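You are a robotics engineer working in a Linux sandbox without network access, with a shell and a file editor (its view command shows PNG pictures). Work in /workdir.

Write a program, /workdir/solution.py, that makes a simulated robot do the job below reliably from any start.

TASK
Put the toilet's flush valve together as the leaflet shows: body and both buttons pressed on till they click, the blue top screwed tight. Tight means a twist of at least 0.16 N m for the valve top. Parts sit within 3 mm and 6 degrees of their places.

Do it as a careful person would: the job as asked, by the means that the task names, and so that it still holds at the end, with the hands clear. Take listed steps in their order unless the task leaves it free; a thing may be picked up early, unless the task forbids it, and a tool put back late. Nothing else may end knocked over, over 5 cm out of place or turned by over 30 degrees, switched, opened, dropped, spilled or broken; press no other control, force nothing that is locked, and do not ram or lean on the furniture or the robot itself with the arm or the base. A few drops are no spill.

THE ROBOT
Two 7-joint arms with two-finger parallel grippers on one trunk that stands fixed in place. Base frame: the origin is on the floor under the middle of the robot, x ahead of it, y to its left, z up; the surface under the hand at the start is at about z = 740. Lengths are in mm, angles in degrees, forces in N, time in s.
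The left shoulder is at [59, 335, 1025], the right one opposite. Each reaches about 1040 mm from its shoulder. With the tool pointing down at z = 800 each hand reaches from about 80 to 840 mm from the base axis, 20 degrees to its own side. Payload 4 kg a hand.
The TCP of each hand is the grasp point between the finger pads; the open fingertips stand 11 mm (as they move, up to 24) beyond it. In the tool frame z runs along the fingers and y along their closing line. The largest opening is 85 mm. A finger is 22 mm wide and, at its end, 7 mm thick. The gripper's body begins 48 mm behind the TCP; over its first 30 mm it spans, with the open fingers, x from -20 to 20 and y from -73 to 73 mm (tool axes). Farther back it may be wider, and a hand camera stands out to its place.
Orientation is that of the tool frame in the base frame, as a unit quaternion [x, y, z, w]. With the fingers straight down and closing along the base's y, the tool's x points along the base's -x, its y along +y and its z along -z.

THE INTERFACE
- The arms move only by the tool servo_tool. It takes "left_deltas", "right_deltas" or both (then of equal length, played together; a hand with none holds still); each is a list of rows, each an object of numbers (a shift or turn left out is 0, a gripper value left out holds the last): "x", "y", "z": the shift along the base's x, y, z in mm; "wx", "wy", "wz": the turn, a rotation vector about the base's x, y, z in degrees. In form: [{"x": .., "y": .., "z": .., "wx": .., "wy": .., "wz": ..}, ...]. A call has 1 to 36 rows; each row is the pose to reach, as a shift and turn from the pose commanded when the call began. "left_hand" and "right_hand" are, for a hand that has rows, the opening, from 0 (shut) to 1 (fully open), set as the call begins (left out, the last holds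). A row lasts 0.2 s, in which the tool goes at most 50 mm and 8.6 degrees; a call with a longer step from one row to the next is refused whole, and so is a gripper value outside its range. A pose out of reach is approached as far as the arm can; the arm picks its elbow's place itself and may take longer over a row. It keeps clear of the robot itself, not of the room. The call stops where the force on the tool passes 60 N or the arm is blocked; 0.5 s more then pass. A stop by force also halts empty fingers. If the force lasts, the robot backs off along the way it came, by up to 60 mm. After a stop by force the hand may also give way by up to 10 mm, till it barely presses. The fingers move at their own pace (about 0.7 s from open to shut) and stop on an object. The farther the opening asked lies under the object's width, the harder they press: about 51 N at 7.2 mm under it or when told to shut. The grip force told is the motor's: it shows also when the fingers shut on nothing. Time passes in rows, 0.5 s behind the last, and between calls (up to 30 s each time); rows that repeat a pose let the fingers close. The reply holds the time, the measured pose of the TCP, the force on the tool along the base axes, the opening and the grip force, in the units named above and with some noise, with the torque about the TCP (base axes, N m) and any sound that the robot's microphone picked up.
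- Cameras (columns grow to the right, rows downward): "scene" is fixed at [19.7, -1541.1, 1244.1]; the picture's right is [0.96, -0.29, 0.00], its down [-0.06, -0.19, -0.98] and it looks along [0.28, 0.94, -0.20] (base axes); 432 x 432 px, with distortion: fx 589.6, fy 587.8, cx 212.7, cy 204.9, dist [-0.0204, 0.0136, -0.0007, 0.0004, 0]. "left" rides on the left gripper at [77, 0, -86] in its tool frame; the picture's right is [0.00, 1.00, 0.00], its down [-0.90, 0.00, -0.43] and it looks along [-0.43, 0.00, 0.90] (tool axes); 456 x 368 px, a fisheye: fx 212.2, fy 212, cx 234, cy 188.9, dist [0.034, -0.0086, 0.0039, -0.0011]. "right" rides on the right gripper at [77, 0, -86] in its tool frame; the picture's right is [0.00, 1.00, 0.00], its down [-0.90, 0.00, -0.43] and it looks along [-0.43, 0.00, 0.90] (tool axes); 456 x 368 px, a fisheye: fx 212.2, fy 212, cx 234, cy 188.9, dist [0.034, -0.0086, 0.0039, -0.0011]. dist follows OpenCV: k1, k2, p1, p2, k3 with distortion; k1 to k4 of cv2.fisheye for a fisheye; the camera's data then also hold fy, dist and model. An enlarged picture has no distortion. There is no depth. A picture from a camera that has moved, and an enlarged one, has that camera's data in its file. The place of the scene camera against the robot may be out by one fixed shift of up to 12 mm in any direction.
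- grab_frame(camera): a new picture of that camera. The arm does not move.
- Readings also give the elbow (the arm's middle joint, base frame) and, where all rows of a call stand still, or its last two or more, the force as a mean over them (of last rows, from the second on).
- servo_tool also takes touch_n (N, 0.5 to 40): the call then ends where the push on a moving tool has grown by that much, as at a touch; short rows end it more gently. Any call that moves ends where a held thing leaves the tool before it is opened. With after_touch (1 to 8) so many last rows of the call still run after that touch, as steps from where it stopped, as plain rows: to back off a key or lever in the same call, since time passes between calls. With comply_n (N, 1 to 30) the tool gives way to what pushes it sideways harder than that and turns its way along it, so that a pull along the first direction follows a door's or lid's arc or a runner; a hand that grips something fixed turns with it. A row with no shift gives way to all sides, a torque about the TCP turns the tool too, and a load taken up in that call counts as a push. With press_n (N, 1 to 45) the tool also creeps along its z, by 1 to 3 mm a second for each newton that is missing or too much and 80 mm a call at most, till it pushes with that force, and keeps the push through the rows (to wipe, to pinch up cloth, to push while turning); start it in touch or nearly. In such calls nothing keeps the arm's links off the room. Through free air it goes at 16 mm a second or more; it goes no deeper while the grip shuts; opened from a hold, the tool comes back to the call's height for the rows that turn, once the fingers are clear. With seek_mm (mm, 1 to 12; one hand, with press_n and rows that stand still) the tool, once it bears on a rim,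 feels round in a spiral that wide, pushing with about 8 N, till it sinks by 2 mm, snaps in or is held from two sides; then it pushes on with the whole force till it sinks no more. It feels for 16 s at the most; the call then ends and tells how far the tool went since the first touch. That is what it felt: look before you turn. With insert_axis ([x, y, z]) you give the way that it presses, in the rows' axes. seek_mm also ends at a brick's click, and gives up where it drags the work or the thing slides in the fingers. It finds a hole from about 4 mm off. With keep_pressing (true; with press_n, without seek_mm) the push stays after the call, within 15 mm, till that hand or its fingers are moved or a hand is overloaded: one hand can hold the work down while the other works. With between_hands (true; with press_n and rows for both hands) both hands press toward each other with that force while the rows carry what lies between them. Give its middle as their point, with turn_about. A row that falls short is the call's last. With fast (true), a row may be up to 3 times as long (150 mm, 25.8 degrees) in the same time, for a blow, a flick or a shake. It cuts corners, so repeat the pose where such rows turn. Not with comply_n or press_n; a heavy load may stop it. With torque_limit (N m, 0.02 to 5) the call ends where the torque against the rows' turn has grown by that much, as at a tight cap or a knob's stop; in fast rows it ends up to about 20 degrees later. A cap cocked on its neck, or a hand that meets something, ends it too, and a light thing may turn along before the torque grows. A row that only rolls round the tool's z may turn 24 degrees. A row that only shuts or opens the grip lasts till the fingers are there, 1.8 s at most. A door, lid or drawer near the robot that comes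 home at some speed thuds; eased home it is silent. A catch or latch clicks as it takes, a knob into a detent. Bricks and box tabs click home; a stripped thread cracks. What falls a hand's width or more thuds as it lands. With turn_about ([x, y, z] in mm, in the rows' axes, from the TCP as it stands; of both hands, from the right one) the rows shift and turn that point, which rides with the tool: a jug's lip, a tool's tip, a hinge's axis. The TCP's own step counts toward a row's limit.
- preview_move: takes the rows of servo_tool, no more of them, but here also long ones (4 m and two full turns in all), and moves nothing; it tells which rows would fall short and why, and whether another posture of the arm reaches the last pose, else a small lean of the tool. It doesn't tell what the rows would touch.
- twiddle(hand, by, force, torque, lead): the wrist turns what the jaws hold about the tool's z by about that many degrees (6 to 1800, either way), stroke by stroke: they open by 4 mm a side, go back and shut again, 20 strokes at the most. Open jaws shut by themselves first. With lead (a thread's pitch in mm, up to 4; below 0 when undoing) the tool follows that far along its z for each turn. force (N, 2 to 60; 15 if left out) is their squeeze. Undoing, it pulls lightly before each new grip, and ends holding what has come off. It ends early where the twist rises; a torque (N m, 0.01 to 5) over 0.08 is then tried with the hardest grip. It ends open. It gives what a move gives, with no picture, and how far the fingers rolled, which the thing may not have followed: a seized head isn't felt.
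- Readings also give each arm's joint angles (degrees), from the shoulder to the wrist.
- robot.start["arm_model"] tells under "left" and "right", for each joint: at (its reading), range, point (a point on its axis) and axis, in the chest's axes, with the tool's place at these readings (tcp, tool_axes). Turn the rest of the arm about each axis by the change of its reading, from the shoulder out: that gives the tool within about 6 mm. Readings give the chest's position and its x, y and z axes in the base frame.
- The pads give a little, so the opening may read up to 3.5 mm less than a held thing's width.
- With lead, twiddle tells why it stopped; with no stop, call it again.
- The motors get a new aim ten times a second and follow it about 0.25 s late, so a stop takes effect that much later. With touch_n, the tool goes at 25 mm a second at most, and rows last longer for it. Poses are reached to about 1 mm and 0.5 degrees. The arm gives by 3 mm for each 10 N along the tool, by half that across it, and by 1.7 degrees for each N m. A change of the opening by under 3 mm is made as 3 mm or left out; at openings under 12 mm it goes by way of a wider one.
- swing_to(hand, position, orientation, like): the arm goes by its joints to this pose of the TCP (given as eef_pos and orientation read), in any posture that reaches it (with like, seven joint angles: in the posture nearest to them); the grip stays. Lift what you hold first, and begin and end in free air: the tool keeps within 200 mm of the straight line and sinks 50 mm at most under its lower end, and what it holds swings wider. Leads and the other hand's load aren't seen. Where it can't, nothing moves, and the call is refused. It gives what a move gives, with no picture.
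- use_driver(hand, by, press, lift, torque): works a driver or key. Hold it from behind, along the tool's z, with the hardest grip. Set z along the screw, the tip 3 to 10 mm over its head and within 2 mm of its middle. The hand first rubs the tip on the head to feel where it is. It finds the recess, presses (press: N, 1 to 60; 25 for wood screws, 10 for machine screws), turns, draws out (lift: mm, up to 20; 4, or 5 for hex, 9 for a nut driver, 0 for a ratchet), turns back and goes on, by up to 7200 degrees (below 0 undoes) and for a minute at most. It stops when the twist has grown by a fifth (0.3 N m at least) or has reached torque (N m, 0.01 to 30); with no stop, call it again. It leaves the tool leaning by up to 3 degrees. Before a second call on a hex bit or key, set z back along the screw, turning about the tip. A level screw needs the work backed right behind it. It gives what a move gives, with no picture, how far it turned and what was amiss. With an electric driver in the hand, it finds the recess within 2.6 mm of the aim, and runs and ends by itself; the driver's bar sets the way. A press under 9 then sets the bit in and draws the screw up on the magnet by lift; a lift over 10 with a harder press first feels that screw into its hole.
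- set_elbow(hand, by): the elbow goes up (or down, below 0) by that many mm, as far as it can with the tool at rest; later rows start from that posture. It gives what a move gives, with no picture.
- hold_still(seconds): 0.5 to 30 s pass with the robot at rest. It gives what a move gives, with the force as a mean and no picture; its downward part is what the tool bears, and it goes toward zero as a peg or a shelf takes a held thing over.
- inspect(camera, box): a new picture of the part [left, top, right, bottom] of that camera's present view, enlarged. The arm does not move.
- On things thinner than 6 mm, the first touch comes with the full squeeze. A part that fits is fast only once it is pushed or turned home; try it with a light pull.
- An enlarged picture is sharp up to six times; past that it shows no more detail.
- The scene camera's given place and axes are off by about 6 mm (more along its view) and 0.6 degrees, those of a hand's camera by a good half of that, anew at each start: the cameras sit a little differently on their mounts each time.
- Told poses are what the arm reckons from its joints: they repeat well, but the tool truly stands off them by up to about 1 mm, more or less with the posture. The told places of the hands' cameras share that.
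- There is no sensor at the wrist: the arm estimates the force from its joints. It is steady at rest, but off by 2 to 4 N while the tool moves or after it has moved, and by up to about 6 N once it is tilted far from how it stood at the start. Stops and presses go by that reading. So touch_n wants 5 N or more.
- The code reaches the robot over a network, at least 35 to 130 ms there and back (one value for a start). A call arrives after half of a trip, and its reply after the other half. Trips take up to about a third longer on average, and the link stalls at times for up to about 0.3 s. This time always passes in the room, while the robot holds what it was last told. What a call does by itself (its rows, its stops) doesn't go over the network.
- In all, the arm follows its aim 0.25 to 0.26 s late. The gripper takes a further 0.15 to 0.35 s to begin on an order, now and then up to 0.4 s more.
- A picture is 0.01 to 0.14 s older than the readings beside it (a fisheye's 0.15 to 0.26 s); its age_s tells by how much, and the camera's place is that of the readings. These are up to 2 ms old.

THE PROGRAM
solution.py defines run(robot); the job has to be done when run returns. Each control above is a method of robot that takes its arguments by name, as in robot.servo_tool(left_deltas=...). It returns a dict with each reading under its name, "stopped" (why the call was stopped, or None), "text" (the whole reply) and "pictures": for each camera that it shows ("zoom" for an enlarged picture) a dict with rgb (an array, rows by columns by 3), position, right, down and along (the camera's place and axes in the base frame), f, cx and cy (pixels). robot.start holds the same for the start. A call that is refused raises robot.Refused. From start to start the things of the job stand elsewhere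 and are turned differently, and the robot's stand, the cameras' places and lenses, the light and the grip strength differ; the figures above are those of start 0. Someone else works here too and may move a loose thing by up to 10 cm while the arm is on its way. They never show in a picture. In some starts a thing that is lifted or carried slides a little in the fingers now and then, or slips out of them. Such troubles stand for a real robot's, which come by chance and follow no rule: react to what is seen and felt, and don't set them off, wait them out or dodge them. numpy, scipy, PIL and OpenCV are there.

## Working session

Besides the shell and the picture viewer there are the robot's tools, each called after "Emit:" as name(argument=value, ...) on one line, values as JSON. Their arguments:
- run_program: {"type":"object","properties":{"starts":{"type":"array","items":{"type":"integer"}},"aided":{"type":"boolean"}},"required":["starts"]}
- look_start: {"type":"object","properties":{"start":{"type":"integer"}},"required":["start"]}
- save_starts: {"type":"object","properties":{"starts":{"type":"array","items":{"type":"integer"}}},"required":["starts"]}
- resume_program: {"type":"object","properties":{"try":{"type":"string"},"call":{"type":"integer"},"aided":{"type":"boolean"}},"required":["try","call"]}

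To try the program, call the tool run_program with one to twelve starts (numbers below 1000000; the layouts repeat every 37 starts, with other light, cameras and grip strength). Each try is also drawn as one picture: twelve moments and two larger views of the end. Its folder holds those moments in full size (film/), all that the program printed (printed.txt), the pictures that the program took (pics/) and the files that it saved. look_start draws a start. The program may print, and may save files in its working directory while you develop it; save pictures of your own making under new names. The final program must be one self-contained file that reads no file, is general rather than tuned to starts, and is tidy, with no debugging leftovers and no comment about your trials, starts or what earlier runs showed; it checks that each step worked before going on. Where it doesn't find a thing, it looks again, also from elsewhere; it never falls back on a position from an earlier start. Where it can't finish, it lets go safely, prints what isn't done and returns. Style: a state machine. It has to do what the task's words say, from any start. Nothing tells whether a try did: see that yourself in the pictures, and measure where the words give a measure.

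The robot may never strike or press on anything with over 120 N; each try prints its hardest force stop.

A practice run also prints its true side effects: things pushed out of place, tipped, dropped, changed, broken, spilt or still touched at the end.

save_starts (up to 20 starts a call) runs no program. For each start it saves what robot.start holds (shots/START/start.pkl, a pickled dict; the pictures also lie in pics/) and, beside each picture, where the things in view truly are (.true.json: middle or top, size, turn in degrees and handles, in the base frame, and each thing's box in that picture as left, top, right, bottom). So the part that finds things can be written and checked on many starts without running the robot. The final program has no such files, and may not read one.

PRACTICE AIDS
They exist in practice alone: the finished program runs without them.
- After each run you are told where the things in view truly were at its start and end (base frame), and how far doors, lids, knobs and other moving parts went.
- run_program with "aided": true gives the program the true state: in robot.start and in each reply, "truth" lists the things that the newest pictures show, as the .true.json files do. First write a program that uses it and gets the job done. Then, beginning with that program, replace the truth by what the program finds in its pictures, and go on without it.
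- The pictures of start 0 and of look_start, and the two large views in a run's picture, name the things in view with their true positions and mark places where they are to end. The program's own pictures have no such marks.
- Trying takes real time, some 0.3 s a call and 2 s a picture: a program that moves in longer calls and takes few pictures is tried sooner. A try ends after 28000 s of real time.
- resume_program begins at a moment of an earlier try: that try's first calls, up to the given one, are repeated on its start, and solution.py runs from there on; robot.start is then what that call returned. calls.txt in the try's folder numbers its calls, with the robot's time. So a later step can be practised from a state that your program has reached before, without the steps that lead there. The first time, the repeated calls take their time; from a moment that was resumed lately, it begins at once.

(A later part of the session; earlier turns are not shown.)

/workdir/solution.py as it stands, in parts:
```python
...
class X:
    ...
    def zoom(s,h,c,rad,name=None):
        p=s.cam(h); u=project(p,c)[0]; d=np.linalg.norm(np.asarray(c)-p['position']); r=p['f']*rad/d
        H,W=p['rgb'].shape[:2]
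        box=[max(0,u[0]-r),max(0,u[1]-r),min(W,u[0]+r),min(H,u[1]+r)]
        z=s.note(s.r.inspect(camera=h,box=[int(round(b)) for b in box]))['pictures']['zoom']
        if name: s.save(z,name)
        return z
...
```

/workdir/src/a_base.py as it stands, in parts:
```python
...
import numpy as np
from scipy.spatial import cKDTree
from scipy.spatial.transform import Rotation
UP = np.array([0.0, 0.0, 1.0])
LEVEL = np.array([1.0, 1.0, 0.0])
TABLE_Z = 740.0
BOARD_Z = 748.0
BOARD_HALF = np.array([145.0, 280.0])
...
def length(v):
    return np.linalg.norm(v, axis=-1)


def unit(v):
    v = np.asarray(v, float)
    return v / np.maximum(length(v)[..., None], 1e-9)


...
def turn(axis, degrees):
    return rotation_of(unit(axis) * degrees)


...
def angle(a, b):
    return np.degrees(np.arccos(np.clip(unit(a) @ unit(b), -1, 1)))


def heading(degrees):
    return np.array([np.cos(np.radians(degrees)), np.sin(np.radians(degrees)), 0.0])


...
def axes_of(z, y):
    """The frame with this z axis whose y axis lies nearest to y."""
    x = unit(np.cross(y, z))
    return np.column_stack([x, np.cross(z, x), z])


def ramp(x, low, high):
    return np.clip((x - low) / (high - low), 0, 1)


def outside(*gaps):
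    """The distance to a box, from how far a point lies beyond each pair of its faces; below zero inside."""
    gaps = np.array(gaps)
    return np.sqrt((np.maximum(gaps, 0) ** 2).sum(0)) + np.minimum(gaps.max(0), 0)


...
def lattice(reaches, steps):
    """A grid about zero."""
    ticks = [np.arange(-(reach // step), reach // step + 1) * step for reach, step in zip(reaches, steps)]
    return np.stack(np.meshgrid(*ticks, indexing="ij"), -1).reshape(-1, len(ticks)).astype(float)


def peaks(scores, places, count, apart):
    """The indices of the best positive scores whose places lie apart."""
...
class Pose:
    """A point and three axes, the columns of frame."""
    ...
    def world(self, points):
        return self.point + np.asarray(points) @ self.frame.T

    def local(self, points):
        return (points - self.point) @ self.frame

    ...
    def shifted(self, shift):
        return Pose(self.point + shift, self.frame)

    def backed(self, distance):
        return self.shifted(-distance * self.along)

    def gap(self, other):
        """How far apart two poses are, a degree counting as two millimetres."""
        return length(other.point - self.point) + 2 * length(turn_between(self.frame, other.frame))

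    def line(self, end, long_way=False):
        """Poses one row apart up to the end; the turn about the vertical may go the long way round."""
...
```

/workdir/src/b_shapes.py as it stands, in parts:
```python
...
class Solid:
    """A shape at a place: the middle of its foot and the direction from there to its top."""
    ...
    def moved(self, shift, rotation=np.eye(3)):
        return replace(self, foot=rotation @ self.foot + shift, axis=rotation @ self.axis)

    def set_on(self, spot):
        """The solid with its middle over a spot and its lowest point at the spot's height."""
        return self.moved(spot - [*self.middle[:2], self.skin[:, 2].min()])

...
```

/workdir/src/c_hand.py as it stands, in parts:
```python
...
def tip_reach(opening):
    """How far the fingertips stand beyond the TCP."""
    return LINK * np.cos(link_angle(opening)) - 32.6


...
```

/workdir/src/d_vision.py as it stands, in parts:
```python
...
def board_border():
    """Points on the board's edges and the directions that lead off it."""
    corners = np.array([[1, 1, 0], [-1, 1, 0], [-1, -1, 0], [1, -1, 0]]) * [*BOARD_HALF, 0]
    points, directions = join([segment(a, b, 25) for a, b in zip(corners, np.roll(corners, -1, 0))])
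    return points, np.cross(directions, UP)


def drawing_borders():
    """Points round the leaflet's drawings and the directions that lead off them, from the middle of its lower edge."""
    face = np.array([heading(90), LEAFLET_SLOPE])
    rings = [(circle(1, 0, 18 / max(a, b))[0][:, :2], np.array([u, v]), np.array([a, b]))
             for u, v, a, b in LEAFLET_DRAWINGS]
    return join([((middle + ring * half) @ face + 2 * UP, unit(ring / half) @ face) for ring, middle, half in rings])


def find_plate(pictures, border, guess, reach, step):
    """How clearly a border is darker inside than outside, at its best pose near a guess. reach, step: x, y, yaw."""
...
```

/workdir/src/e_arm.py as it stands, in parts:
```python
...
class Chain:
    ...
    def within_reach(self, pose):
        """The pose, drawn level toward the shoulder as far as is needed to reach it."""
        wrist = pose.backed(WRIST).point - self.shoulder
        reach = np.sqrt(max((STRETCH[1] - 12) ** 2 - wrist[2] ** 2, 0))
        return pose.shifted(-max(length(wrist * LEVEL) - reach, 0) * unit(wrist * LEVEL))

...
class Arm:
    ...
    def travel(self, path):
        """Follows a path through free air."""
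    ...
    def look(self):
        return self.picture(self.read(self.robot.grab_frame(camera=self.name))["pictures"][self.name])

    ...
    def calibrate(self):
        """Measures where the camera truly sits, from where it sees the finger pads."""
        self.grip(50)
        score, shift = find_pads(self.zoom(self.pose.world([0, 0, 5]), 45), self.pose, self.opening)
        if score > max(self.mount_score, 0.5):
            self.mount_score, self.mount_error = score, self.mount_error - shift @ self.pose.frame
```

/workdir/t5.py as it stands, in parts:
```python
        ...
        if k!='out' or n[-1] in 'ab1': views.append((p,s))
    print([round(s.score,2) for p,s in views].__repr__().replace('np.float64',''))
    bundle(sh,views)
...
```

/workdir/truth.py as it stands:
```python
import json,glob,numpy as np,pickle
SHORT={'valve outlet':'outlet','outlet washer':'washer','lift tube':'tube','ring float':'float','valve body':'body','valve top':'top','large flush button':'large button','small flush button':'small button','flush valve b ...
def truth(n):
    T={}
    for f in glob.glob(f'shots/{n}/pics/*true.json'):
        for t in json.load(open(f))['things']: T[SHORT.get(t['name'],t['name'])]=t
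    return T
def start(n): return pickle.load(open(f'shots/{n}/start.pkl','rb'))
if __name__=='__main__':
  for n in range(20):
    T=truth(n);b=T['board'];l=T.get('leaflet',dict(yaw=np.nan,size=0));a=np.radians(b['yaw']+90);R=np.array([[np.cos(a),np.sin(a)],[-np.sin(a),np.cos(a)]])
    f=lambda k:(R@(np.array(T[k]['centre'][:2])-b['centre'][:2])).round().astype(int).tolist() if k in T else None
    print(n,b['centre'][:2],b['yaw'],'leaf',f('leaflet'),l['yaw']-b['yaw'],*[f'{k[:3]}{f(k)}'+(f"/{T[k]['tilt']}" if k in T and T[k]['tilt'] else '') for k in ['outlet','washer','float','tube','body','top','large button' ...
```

```bash
cd /workdir && cat > src/f_scene.py <<'E'


# ---------------------------------------------------------------------------------------------------- planning

DOWN = np.diag([-1.0, 1.0, -1.0])
TRAVEL_ROOM = 12.0
LINK_RADIUS = 62.0
PEG_AT = (-70, 120, 0)


@dataclass(frozen=True)
class Grip:
    """A way to hold a solid.

    The fingers cross its axis at a height and pass it by depth. The tool leans away from the axis, with the camera
    toward the solid's top if lean is above zero. Slack is how far from upright the solid has to be set down.
    """
    width: float
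    opening: float
    height: float
    depth: float
    lean: float = 0.0
    slack: float = 0.0
    cost: float = 0.0

    def pose(self, solid, side):
        """The tool's pose with the fingers closing as nearly as possible along side."""
        x, side, axis = axes_of(solid.axis, side).T
        along = -np.cos(np.radians(self.lean)) * axis - np.sin(np.radians(self.lean)) * x
        return Pose(solid.at(self.height) + (self.depth - tip_reach(self.width)) * along, axes_of(along, side))


@dataclass(frozen=True, eq=False)
class Goal:
    """Where a load is to be set, from how far above it is lowered, and from how far aside the place is looked at."""
    spot: np.ndarray
    entry: float
    aside: float = 0.0
    slack: float = 0.0
    cost: float = 0.0

    def pose(self, held, side):
        """The tool's pose that sets the load there, with the fingers closing along side."""
        toward = unit(np.cross(held.axis, -UP))
        upward = turn(toward, min(self.slack, angle(held.axis, -UP))) @ held.axis
        frame = axes_of(UP, side) @ axes_of(upward, heading(90)).T
        turned = held.moved(np.zeros(3), frame)
        return Pose(turned.set_on(self.spot).foot - turned.foot, frame)

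    def lookout(self, pose):
        return pose.shifted(self.entry * UP - self.aside * unit(pose.frame[:, 0] * LEVEL))


def standoff(pose, solid):
    """The pose backed off so far that the camera sees the whole solid past the fingertips."""
    return pose.backed(max(52 - pose.local(solid.skin)[:, 2].min(), 30))


class Scene:
    """What stands on the table, and the ways that the arms can take among it."""

    def __init__(self, arms, board, leaflet):
        self.arms, self.board, self.leaflet = arms, board, leaflet
        self.things = {PEG: Solid(PEG, board.world(PEG_AT), UP)}

    def off_board(self, points):
        """How far points lie beyond the board's edges; below zero on it."""
        return outside(*np.moveaxis(abs(self.board.local(points)[..., :2]) - BOARD_HALF, -1, 0))

    def off_leaflet(self, points):
        x, y, z = np.moveaxis(self.leaflet.local(points), -1, 0)
        return outside(np.maximum(z * LEAFLET_SLOPE[0] - x * LEAFLET_SLOPE[2] - 4, np.maximum(z - 272, x - 205)),
                       abs(y) - 218)

    def distance(self, points, without=()):
        """From points to the nearest thing. Whatever lies beyond the table, ahead or left, is taken to be tall."""
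        x, y, _ = np.moveaxis(self.board.local(points), -1, 0)
        z = points[..., 2]
        trunk = outside(length(points[..., :2]) - 110, z - 1100)
        beyond = outside(np.minimum(400 - x, 500 - y), z - 950)
        board = outside(self.off_board(points) - 3, z - BOARD_Z)
        low, high = points.reshape(-1, 3).min(0), points.reshape(-1, 3).max(0)
        near = [solid.distance(points) for key, solid in self.things.items() if key not in without
                and length(solid.middle - np.clip(solid.middle, low, high)) < solid.shape.size + 90]
        return np.min([z - TABLE_Z, board, trunk, beyond, self.off_leaflet(points), *near], axis=0)

    def room(self, stance, poses, without=()):
        """The clearance of the hand and its load at each of the poses."""
        balls = stance.balls()
        points = np.array([pose.world(balls[:, :3]) for pose in poses])
        return (self.distance(points, without) - balls[:, 3]).min(-1)

    def room_between_arms(self, stance, path, links):
        other = next(arm for arm in self.arms if arm is not stance.arm).stance
        hand, other_hand = stance.balls(), other.balls()
        mine = [(np.concatenate([pose.world(hand[:, :3]) for pose in path]), np.tile(hand[:, 3], len(path))),
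                (links, LINK_RADIUS)]
        theirs = [(other.pose.world(other_hand[:, :3]), other_hand[:, 3]),
                  (other.arm.chain.links(other.joints), LINK_RADIUS - 10)]
        return min(((cdist(a, b) - b_radii).min(1) - a_radii).min() for a, a_radii in mine for b, b_radii in theirs)

    def follow(self, stance, path, room=None, without=()):
        """The stance after a path, or None if the arm can't take it. With room, the hand has to keep so much."""
        if room is not None:
            balls = stance.balls()
            points = np.array([pose.world(balls[:, :3]) for pose in [stance.pose, *path]])
            gaps = self.distance(np.linspace(points[1:], points[:-1], 3, endpoint=False), without) - balls[:, 3]
            if gaps.min() < min(room, self.room(stance, [stance.pose], without)[0] - 0.5):
                return None
        course = stance.arm.chain.follow(stance.joints, path)
        if course is None:
            return None
        links = np.concatenate([stance.arm.chain.links(joints) for joints in course[:0:-2]])
        if self.distance(links[links[:, 2] < 1080]).min(initial=np.inf) < LINK_RADIUS:
            return None
        if self.room_between_arms(stance, path[::-2], links) < 4:
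            return None
        return replace(stance, pose=path[-1], joints=course[-1])

    def route(self, stance, goal):
        """The lowest free path to a pose, straight or up, over and down, and the stance after it; or None."""
        start, chain = stance.pose, stance.arm.chain
        if self.room(stance, [goal])[0] < TRAVEL_ROOM / 2:
            return None
        floor = max(start.point[2], goal.point[2])
        ways = [[]] + [[chain.within_reach(end.shifted((floor + rise - end.point[2]) * UP)) for end in (start, goal)]
                       for rise in (0, 30, 65, 110, 170)]
        if stance.held is None and length((goal.point - start.point) * LEVEL) > 60:
            ways = [way for way in ways if min(pose.point[2] for pose in way or (start, goal)) > 870]
        room = min(TRAVEL_ROOM, self.room(stance, [goal])[0] - 0.5)
        for long_way, way in product((False, True), ways):
            corners, path = [start, *way, goal], []
            for index, (a, b) in enumerate(zip(corners, corners[1:])):
                if a.gap(b) > 0.01 or not way:
                    path += path[-1:] + a.line(b, long_way and index == len(way) // 2)
            if end := self.follow(stance, path or [goal], room):
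                return path or [goal], end
        return None

    def vantage(self, stance, target, distance):
        """A path to a pose from which the camera looks down at a target, or None."""
        chain, options = stance.arm.chain, []
        for yaw in range(0, 360, 15):
            frame = turn(UP, yaw) @ DOWN
            eye = target + distance * unit(UP + 0.12 * frame[:, 0])
            pose = chain.within_reach(Pose(eye - frame @ CAMERA_AT, frame))
            x, y, z = pose.local(target) - CAMERA_AT
            cost = 6 * abs(x / z + 0.12) + 2 * abs(y / z) + chain.strain(pose) + stance.pose.gap(pose) / 400
            options.append((cost, pose))
        return next((way[0] for pose in cheapest(options, 10) if (way := self.route(stance, pose))), None)

    def grip_room(self, arm, key, grip, poses):
        """The clearance of the open hand at each pose, and of the shut hand from all but the thing it takes."""
        stance = replace(arm.stance, opening=grip.opening, held=None)
        return np.minimum(self.room(stance, poses), self.room(replace(stance, opening=grip.width), poses, [key]))

    def grasps(self, arm, key, grips, steepest=58):
        """The best grip on a thing for each orientation of the tool, as cost and (grip, pose)."""
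        solid, best = self.things[key], {}
        sides = solid.pose.world([heading(90 + spin) for spin in range(0, 360, 15)]) - solid.foot
        for grip in grips:
            options = [(spin, grip.pose(solid, side)) for spin, side in enumerate(sides) if abs(side[2]) < 0.6]
            options = [(spin, pose) for spin, pose in options if angle(pose.along, -UP) < steepest]
            rooms = self.grip_room(arm, key, grip, [pose for _, pose in options]) if options else []
            for (spin, pose), room in zip(options, rooms):
                if room > 0.8:
                    cost = (grip.cost + (angle(pose.along, -UP) / 45) ** 2 + 2 * abs(pose.frame[2, 1])
                            + ramp(room, 5, 0) + arm.chain.strain(standoff(pose, solid)) + arm.chain.strain(pose)
                            + arm.aim.gap(pose) / 600)
                    if cost < best.get((grip.lean, spin), [np.inf])[0]:
                        best[grip.lean, spin] = cost, (grip, pose)
        return list(best.values())

    def lift(self, stance, key):
        """The pose straight above, at which a load that has just been gripped is free, and the stance there."""
        for rise in (24, 40, 60, 100):
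            pose = stance.pose.shifted(rise * UP)
            if self.room(stance, [pose], [key])[0] > TRAVEL_ROOM + 3:
                return self.follow(stance, stance.pose.line(pose))
        return None

    def delivery(self, stance, goals):
        """A path to the lookout over the easiest goal, that goal and the pose at it; or None."""
        chain, options = stance.arm.chain, []
        for goal, yaw in product(goals, range(0, 360, 15)):
            pose = goal.pose(stance.held, heading(yaw))
            strain = chain.strain(pose.shifted(goal.entry * UP)) + chain.strain(pose)
            options.append((goal.cost + strain + stance.pose.gap(pose) / 400, (goal, pose)))
        options = [(cost, choice) for cost, choice in sorted(options, key=lambda option: option[0])[:48]
                   if cost < np.inf]
        opened = replace(stance, opening=stance.opening + RELEASE, held=None)
        rooms = self.room(opened, [pose for _, (_, pose) in options]) if options else []
        options = [(cost + 2 * ramp(room, 4, 0), choice) for (cost, choice), room in zip(options, rooms) if room > 0.3]
        for goal, pose in cheapest(options, 6):
            way, over = self.route(stance, goal.lookout(pose)), pose.shifted(goal.entry * UP)
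            if way and self.follow(way[1], way[1].pose.line(over) + over.line(pose)):
                return way[0], goal, pose
        return None

    def free_spots(self, key, room):
        """Clear spots on the board near a thing and handy for both arms, as cost and spot."""
        spots = self.board.world(lattice([110, 240, 0], [20, 20, 1]))
        others = [solid.distance(spots + 8 * UP) for other, solid in self.things.items() if other is not key]
        gaps = np.min([self.off_leaflet(spots), *others], axis=0)
        far = np.max([length((spots - arm.chain.shoulder) * LEVEL) for arm in self.arms], axis=0)
        costs = (length((spots - self.things[key].middle) * LEVEL) / 250 + 2 * ramp(gaps, room + 70, room)
                 + 3 * ramp(far, 630, 760) + 1.5 * ramp(self.off_board(spots), -80, -30))
        return [(costs[best], spots[best]) for best in peaks((gaps > room) / (1 + costs), spots, 8, 55)]


def cheapest(options, count):
    """The choices with the lowest finite costs, from pairs of cost and choice."""
    return [choice for cost, choice in sorted(options, key=lambda option: option[0])[:count] if cost < np.inf]


RELEASE = 12.0
E
sed -i 's/^from scipy.spatial import cKDTree/from scipy.spatial import cKDTree\nfrom scipy.spatial.distance import cdist/' src/a_base.py
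cat > build.sh <<'E'
#!/bin/bash
# build.sh [dev file appended]
cd /workdir; cat src/[a-z]_*.py $1 > solution.py; python3 -c "import ast;ast.parse(open('solution.py').read())"
E
chmod +x build.sh
cat > dev_survey.py <<'E'


def run(robot):
    import pickle
    arms=[Arm(robot,'left'),Arm(robot,'right')]
    P=[a.picture(a.lens) for a in arms]
    s1,board=find_plate(P,board_border(),Pose(np.array([550,0,BOARD_Z]),np.eye(3)),[300,300,64],np.array([18,18,4.]))
    s2,leaf=find_plate(P,drawing_borders(),Pose(board.world([220,-130,-8]),board.frame),[90,160,21],np.array([8,8,3.]))
    sc=Scene(arms,board,leaf); out=dict(board=(board.point,board.frame),leaf=(leaf.point,leaf.frame),shots={})
    T={}
    orig=Arm.picture; last={}
    def picture(self,shot):
        last['s']=(shot,self.pose.point,self.pose.frame,self.opening,self.mount_error.copy(),self.name); return orig(self,shot)
    Arm.picture=picture
    oread=Arm.read
    def read(self,reply):
        for t in reply.get('truth') or []: T[t['name']]=t
        return oread(self,reply)
    Arm.read=read
    for t in robot.start['truth']: T[t['name']]=t
    def park(a):
        pose=Pose(np.array([330,450*a.side,1050.]),turn(UP,90*a.side)@DOWN)
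        way=sc.route(a.stance,pose); a.travel(way[0])
    park(arms[1])
    for a in arms:
        target=board.world([0,165*a.side,0])
        t0=robot.hold_still(seconds=.5)['time_s']
        a.travel(sc.vantage(a.stance,target,340)); a.calibrate()
        a.look(); out['shots'][a.name+'_wide']=last['s']
        a.zoom(target,215); out['shots'][a.name+'_half']=last['s']
        print(a.name,a.pose.point.round(),a.joints.round(),round(a.mount_score,2),a.mount_error.round(1),round(robot.hold_still(seconds=.5)['time_s']-t0,1))
        for n,t in list(T.items()):
            c=np.array(t['centre'],float)
            if 'board' in n or 'leaflet' in n or c[2]<700 or c[2]>850 or board.local(c)[1]*a.side<-20 or sc.off_board(c)>100: continue
            a.zoom(c+[3,-2,0],max(t['size'])*.7+14); out['shots'][a.name+'_'+n]=last['s']
        if a is arms[0]: park(a)
    out['truth']=T
    pickle.dump(out,open('survey.pkl','wb'))
E
./build.sh dev_survey.py; cat > t11.py <<'E'
from vis import *
from truth import start
for n in range(20):
    class R: start=start(n)
    arms=[Arm(R,h) for h in('left','right')]
    P=[a.picture(a.lens) for a in arms]
    s1,board=find_plate(P,board_border(),Pose(np.array([550,0,BOARD_Z]),np.eye(3)),[300,300,64],np.array([18,18,4.]))
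    s2,leaf=find_plate(P,drawing_borders(),Pose(board.world([220,-130,-8]),board.frame),[90,160,21],np.array([8,8,3.]))
    sc=Scene(arms,board,leaf); t0=time.time(); o=[n,round(s1,2),round(s2,2),[a.joints[6] for a in arms]]
    def go(a,path):
        e=sc.follow(a.stance,path); a.aim=a.pose=e.pose; a.joints=e.joints; o.append((len(path),e.pose.point.round().astype(int).tolist(),int(e.joints[6])))
    def park(a): go(a,sc.route(a.stance,Pose(np.array([330,450*a.side,1050.]),turn(UP,90*a.side)@DOWN))[0])
    try:
        park(arms[1])
        for a in arms:
            go(a,sc.vantage(a.stance,board.world([0,165*a.side,0]),340))
            if a is arms[0]: park(a)
    except Exception as e: o.append(repr(e))
    print(*o,round(time.time()-t0,2))
E
python3 t11.py 2>&1 | sed 's/np.float64//g'
```

```text
0 0.65 0.63 [(166.7), (144.5)] ValueError('zero-size array to reduction operation minimum which has no identity') 0.01
1 0.49 0.37 [(141.7), (150.2)] (12, [330, -450, 1050], 114) (10, [568, 97, 1000], 73) (11, [330, 450, 1050], 114) (7, [547, -305, 1000], 63) 0.08
2 0.69 0.47 [(139.8), (-154.2)] ValueError('zero-size array to reduction operation minimum which has no identity') 0.05
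3 0.52 0.58 [(146.5), (140.9)] (12, [330, -450, 1050], 112) ValueError('zero-size array to reduction operation minimum which has no identity') 0.03
4 0.54 0.61 [(-161.1), (143.2)] (12, [330, -450, 1050], 114) (34, [460, 316, 1000], 80) ValueError('zero-size array to reduction operation minimum which has no identity') 0.11
5 0.57 0.56 [(144.0), (-155.4)] ValueError('zero-size array to reduction operation minimum which has no identity') 0.06
6 0.58 0.54 [(163.2), (140.3)] (12, [330, -450, 1050], 114) (12, [525, 305, 1000], 86) ValueError('zero-size array to reduction operation minimum which has no identity') 0.05
7 0.6 0.39 [(138.0), (143.5)] ValueError('zero-size array to reduction operation minimum which has no identity') 0.01
8 0.64 0.44 [(140.2), (-138.6)] (34, [330, -450, 1050], 112) (10, [514, 131, 1000], 80) ValueError('zero-size array to reduction operation minimum which has no identity') 0.12
9 0.74 0.4 [(155.8), (138.1)] (12, [330, -450, 1050], 108) (10, [563, 189, 1000], 85) (9, [330, 450, 1050], 114) (8, [551, -213, 1000], 52) 0.07
10 0.61 0.39 [(161.3), (142.8)] ValueError('zero-size array to reduction operation minimum which has no identity') 0.01
11 0.65 0.51 [(141.8), (150.0)] (12, [330, -450, 1050], 114) ValueError('zero-size array to reduction operation minimum which has no identity') 0.03
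12 0.58 0.56 [(135.8), (-154.1)] (34, [330, -450, 1050], 112) (10, [396, 225, 1000], 74) ValueError('zero-size array to reduction operation minimum which has no identity') 0.1
13 0.52 0.49 [(139.8), (145.8)] (12, [330, -450, 1050], 112) (10, [521, 137, 1000], 83) (9, [330, 450, 1050], 113) (7, [503, -264, 1000], 55) 0.06
14 0.69 0.58 [(141.9), (141.4)] (12, [330, -450, 1050], 106) ValueError('zero-size array to reduction operation minimum which has no identity') 0.03
15 0.71 0.55 [(143.4), (141.1)] (12, [330, -450, 1050], 114) (10, [479, 171, 1000], 75) ValueError('zero-size array to reduction operation minimum which has no identity') 0.04
16 0.61 0.36 [(147.2), (140.7)] (12, [330, -450, 1050], 114) (10, [558, 170, 1000], 79) (9, [330, 450, 1050], 114) (11, [681, -159, 1000], 80) 0.08
17 0.54 0.53 [(129.1), (149.4)] (12, [330, -450, 1050], 114) ValueError('zero-size array to reduction operation minimum which has no identity') 0.03
18 0.6 0.59 [(147.2), (143.4)] (12, [330, -450, 1050], 114) (32, [679, 151, 1000], -84) (21, [330, 450, 1050], 113) (10, [537, -108, 1000], 43) 0.16
19 0.57 0.54 [(-160.2), (143.1)] ValueError('zero-size array to reduction operation minimum which has no identity') 0.01
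```

```bash
cd /workdir && python3 - <<'E'
s=open('src/f_scene.py').read()
s=s.replace("""        if self.distance(links[links[:, 2] < 1080]).min(initial=np.inf) < LINK_RADIUS:
            return None
        if self.room_between_arms(stance, path[::-2], links) < 4:
            return None
""","""        if self.distance(links).min() < LINK_RADIUS or self.room_between_arms(stance, path[::-2], links) < 4:
            return None
""")
open('src/f_scene.py','w').write(s)
E
python3 t11.py 2>&1 | sed 's/np.float64//g' | cut -c1-220; ./build.sh dev_survey.py
```

```text
0 0.65 0.63 [(166.7), (144.5)] (12, [330, -450, 1050], 114) (10, [450, 254, 1000], 91) (6, [330, 450, 1050], 114) (8, [461, -147, 1000], 56) 0.07
1 0.49 0.37 [(141.7), (150.2)] (12, [330, -450, 1050], 114) (10, [568, 97, 1000], 73) (11, [330, 450, 1050], 114) (7, [547, -305, 1000], 63) 0.08
2 0.69 0.47 [(139.8), (-154.2)] (34, [330, -450, 1050], 112) (10, [560, 108, 1000], 80) (10, [330, 450, 1050], 113) (7, [531, -294, 1000], 98) 0.13
3 0.52 0.58 [(146.5), (140.9)] (12, [330, -450, 1050], 112) (12, [505, 258, 1000], 75) (7, [330, 450, 1050], 114) (9, [505, -145, 1000], 42) 0.08
4 0.54 0.61 [(-161.1), (143.2)] (12, [330, -450, 1050], 114) (34, [460, 316, 1000], 80) (5, [330, 450, 1050], 114) (10, [451, -87, 1000], 45) 0.14
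5 0.57 0.56 [(144.0), (-155.4)] (34, [330, -450, 1050], 113) (10, [530, 139, 1000], 78) (9, [330, 450, 1050], 114) (7, [503, -262, 1000], 86) 0.13
6 0.58 0.54 [(163.2), (140.3)] (12, [330, -450, 1050], 114) (12, [525, 305, 1000], 86) (6, [330, 450, 1050], 114) (10, [508, -98, 1000], 42) 0.08
7 0.6 0.39 [(138.0), (143.5)] (12, [330, -450, 1050], 114) (12, [551, 246, 1000], 60) (8, [330, 450, 1050], 114) (9, [549, -156, 1000], 52) 0.06
8 0.64 0.44 [(140.2), (-138.6)] (34, [330, -450, 1050], 112) (10, [514, 131, 1000], 80) (9, [330, 450, 1050], 113) (7, [501, -271, 1000], 90) 0.14
9 0.74 0.4 [(155.8), (138.1)] (12, [330, -450, 1050], 108) (10, [563, 189, 1000], 85) (9, [330, 450, 1050], 114) (8, [551, -213, 1000], 52) 0.07
10 0.61 0.39 [(161.3), (142.8)] (12, [330, -450, 1050], 114) (12, [512, 309, 1000], 85) (6, [330, 450, 1050], 114) (10, [498, -93, 1000], 54) 0.07
11 0.65 0.51 [(141.8), (150.0)] (12, [330, -450, 1050], 114) (10, [501, 193, 1000], 83) (8, [330, 450, 1050], 114) (8, [514, -208, 1000], 51) 0.06
12 0.58 0.56 [(135.8), (-154.1)] (34, [330, -450, 1050], 112) (10, [396, 225, 1000], 74) (6, [330, 450, 1050], 114) (7, [407, -176, 1000], 68) 0.13
13 0.52 0.49 [(139.8), (145.8)] (12, [330, -450, 1050], 112) (10, [521, 137, 1000], 83) (9, [330, 450, 1050], 113) (7, [503, -264, 1000], 55) 0.07
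14 0.69 0.58 [(141.9), (141.4)] (12, [330, -450, 1050], 106) (10, [473, 162, 1000], 83) (8, [330, 450, 1050], 113) (7, [470, -240, 1000], 52) 0.08
15 0.71 0.55 [(143.4), (141.1)] (12, [330, -450, 1050], 114) (10, [479, 171, 1000], 75) (8, [330, 450, 1050], 114) (7, [464, -231, 1000], 54) 0.08
16 0.61 0.36 [(147.2), (140.7)] (12, [330, -450, 1050], 114) (10, [558, 170, 1000], 79) (9, [330, 450, 1050], 114) (11, [681, -159, 1000], 80) 0.08
17 0.54 0.53 [(129.1), (149.4)] (12, [330, -450, 1050], 114) (8, [409, 136, 1000], 87) (8, [330, 450, 1050], 113) (5, [403, -262, 1000], 59) 0.07
18 0.6 0.59 [(147.2), (143.4)] (12, [330, -450, 1050], 114) (32, [679, 151, 1000], -84) (21, [330, 450, 1050], 113) (10, [537, -108, 1000], 43) 0.17
19 0.57 0.54 [(-160.2), (143.1)] (12, [330, -450, 1050], 114) (36, [444, 240, 1000], 88) (6, [330, 450, 1050], 114) (8, [458, -161, 1000], 53) 0.13
```

```bash
cd /workdir && ./build.sh dev_survey.py && wc -l solution.py && tail -3 solution.py
```

```text
1082 solution.py
        if a is arms[0]: park(a)
    out['truth']=T
    pickle.dump(out,open('survey.pkl','wb'))
```

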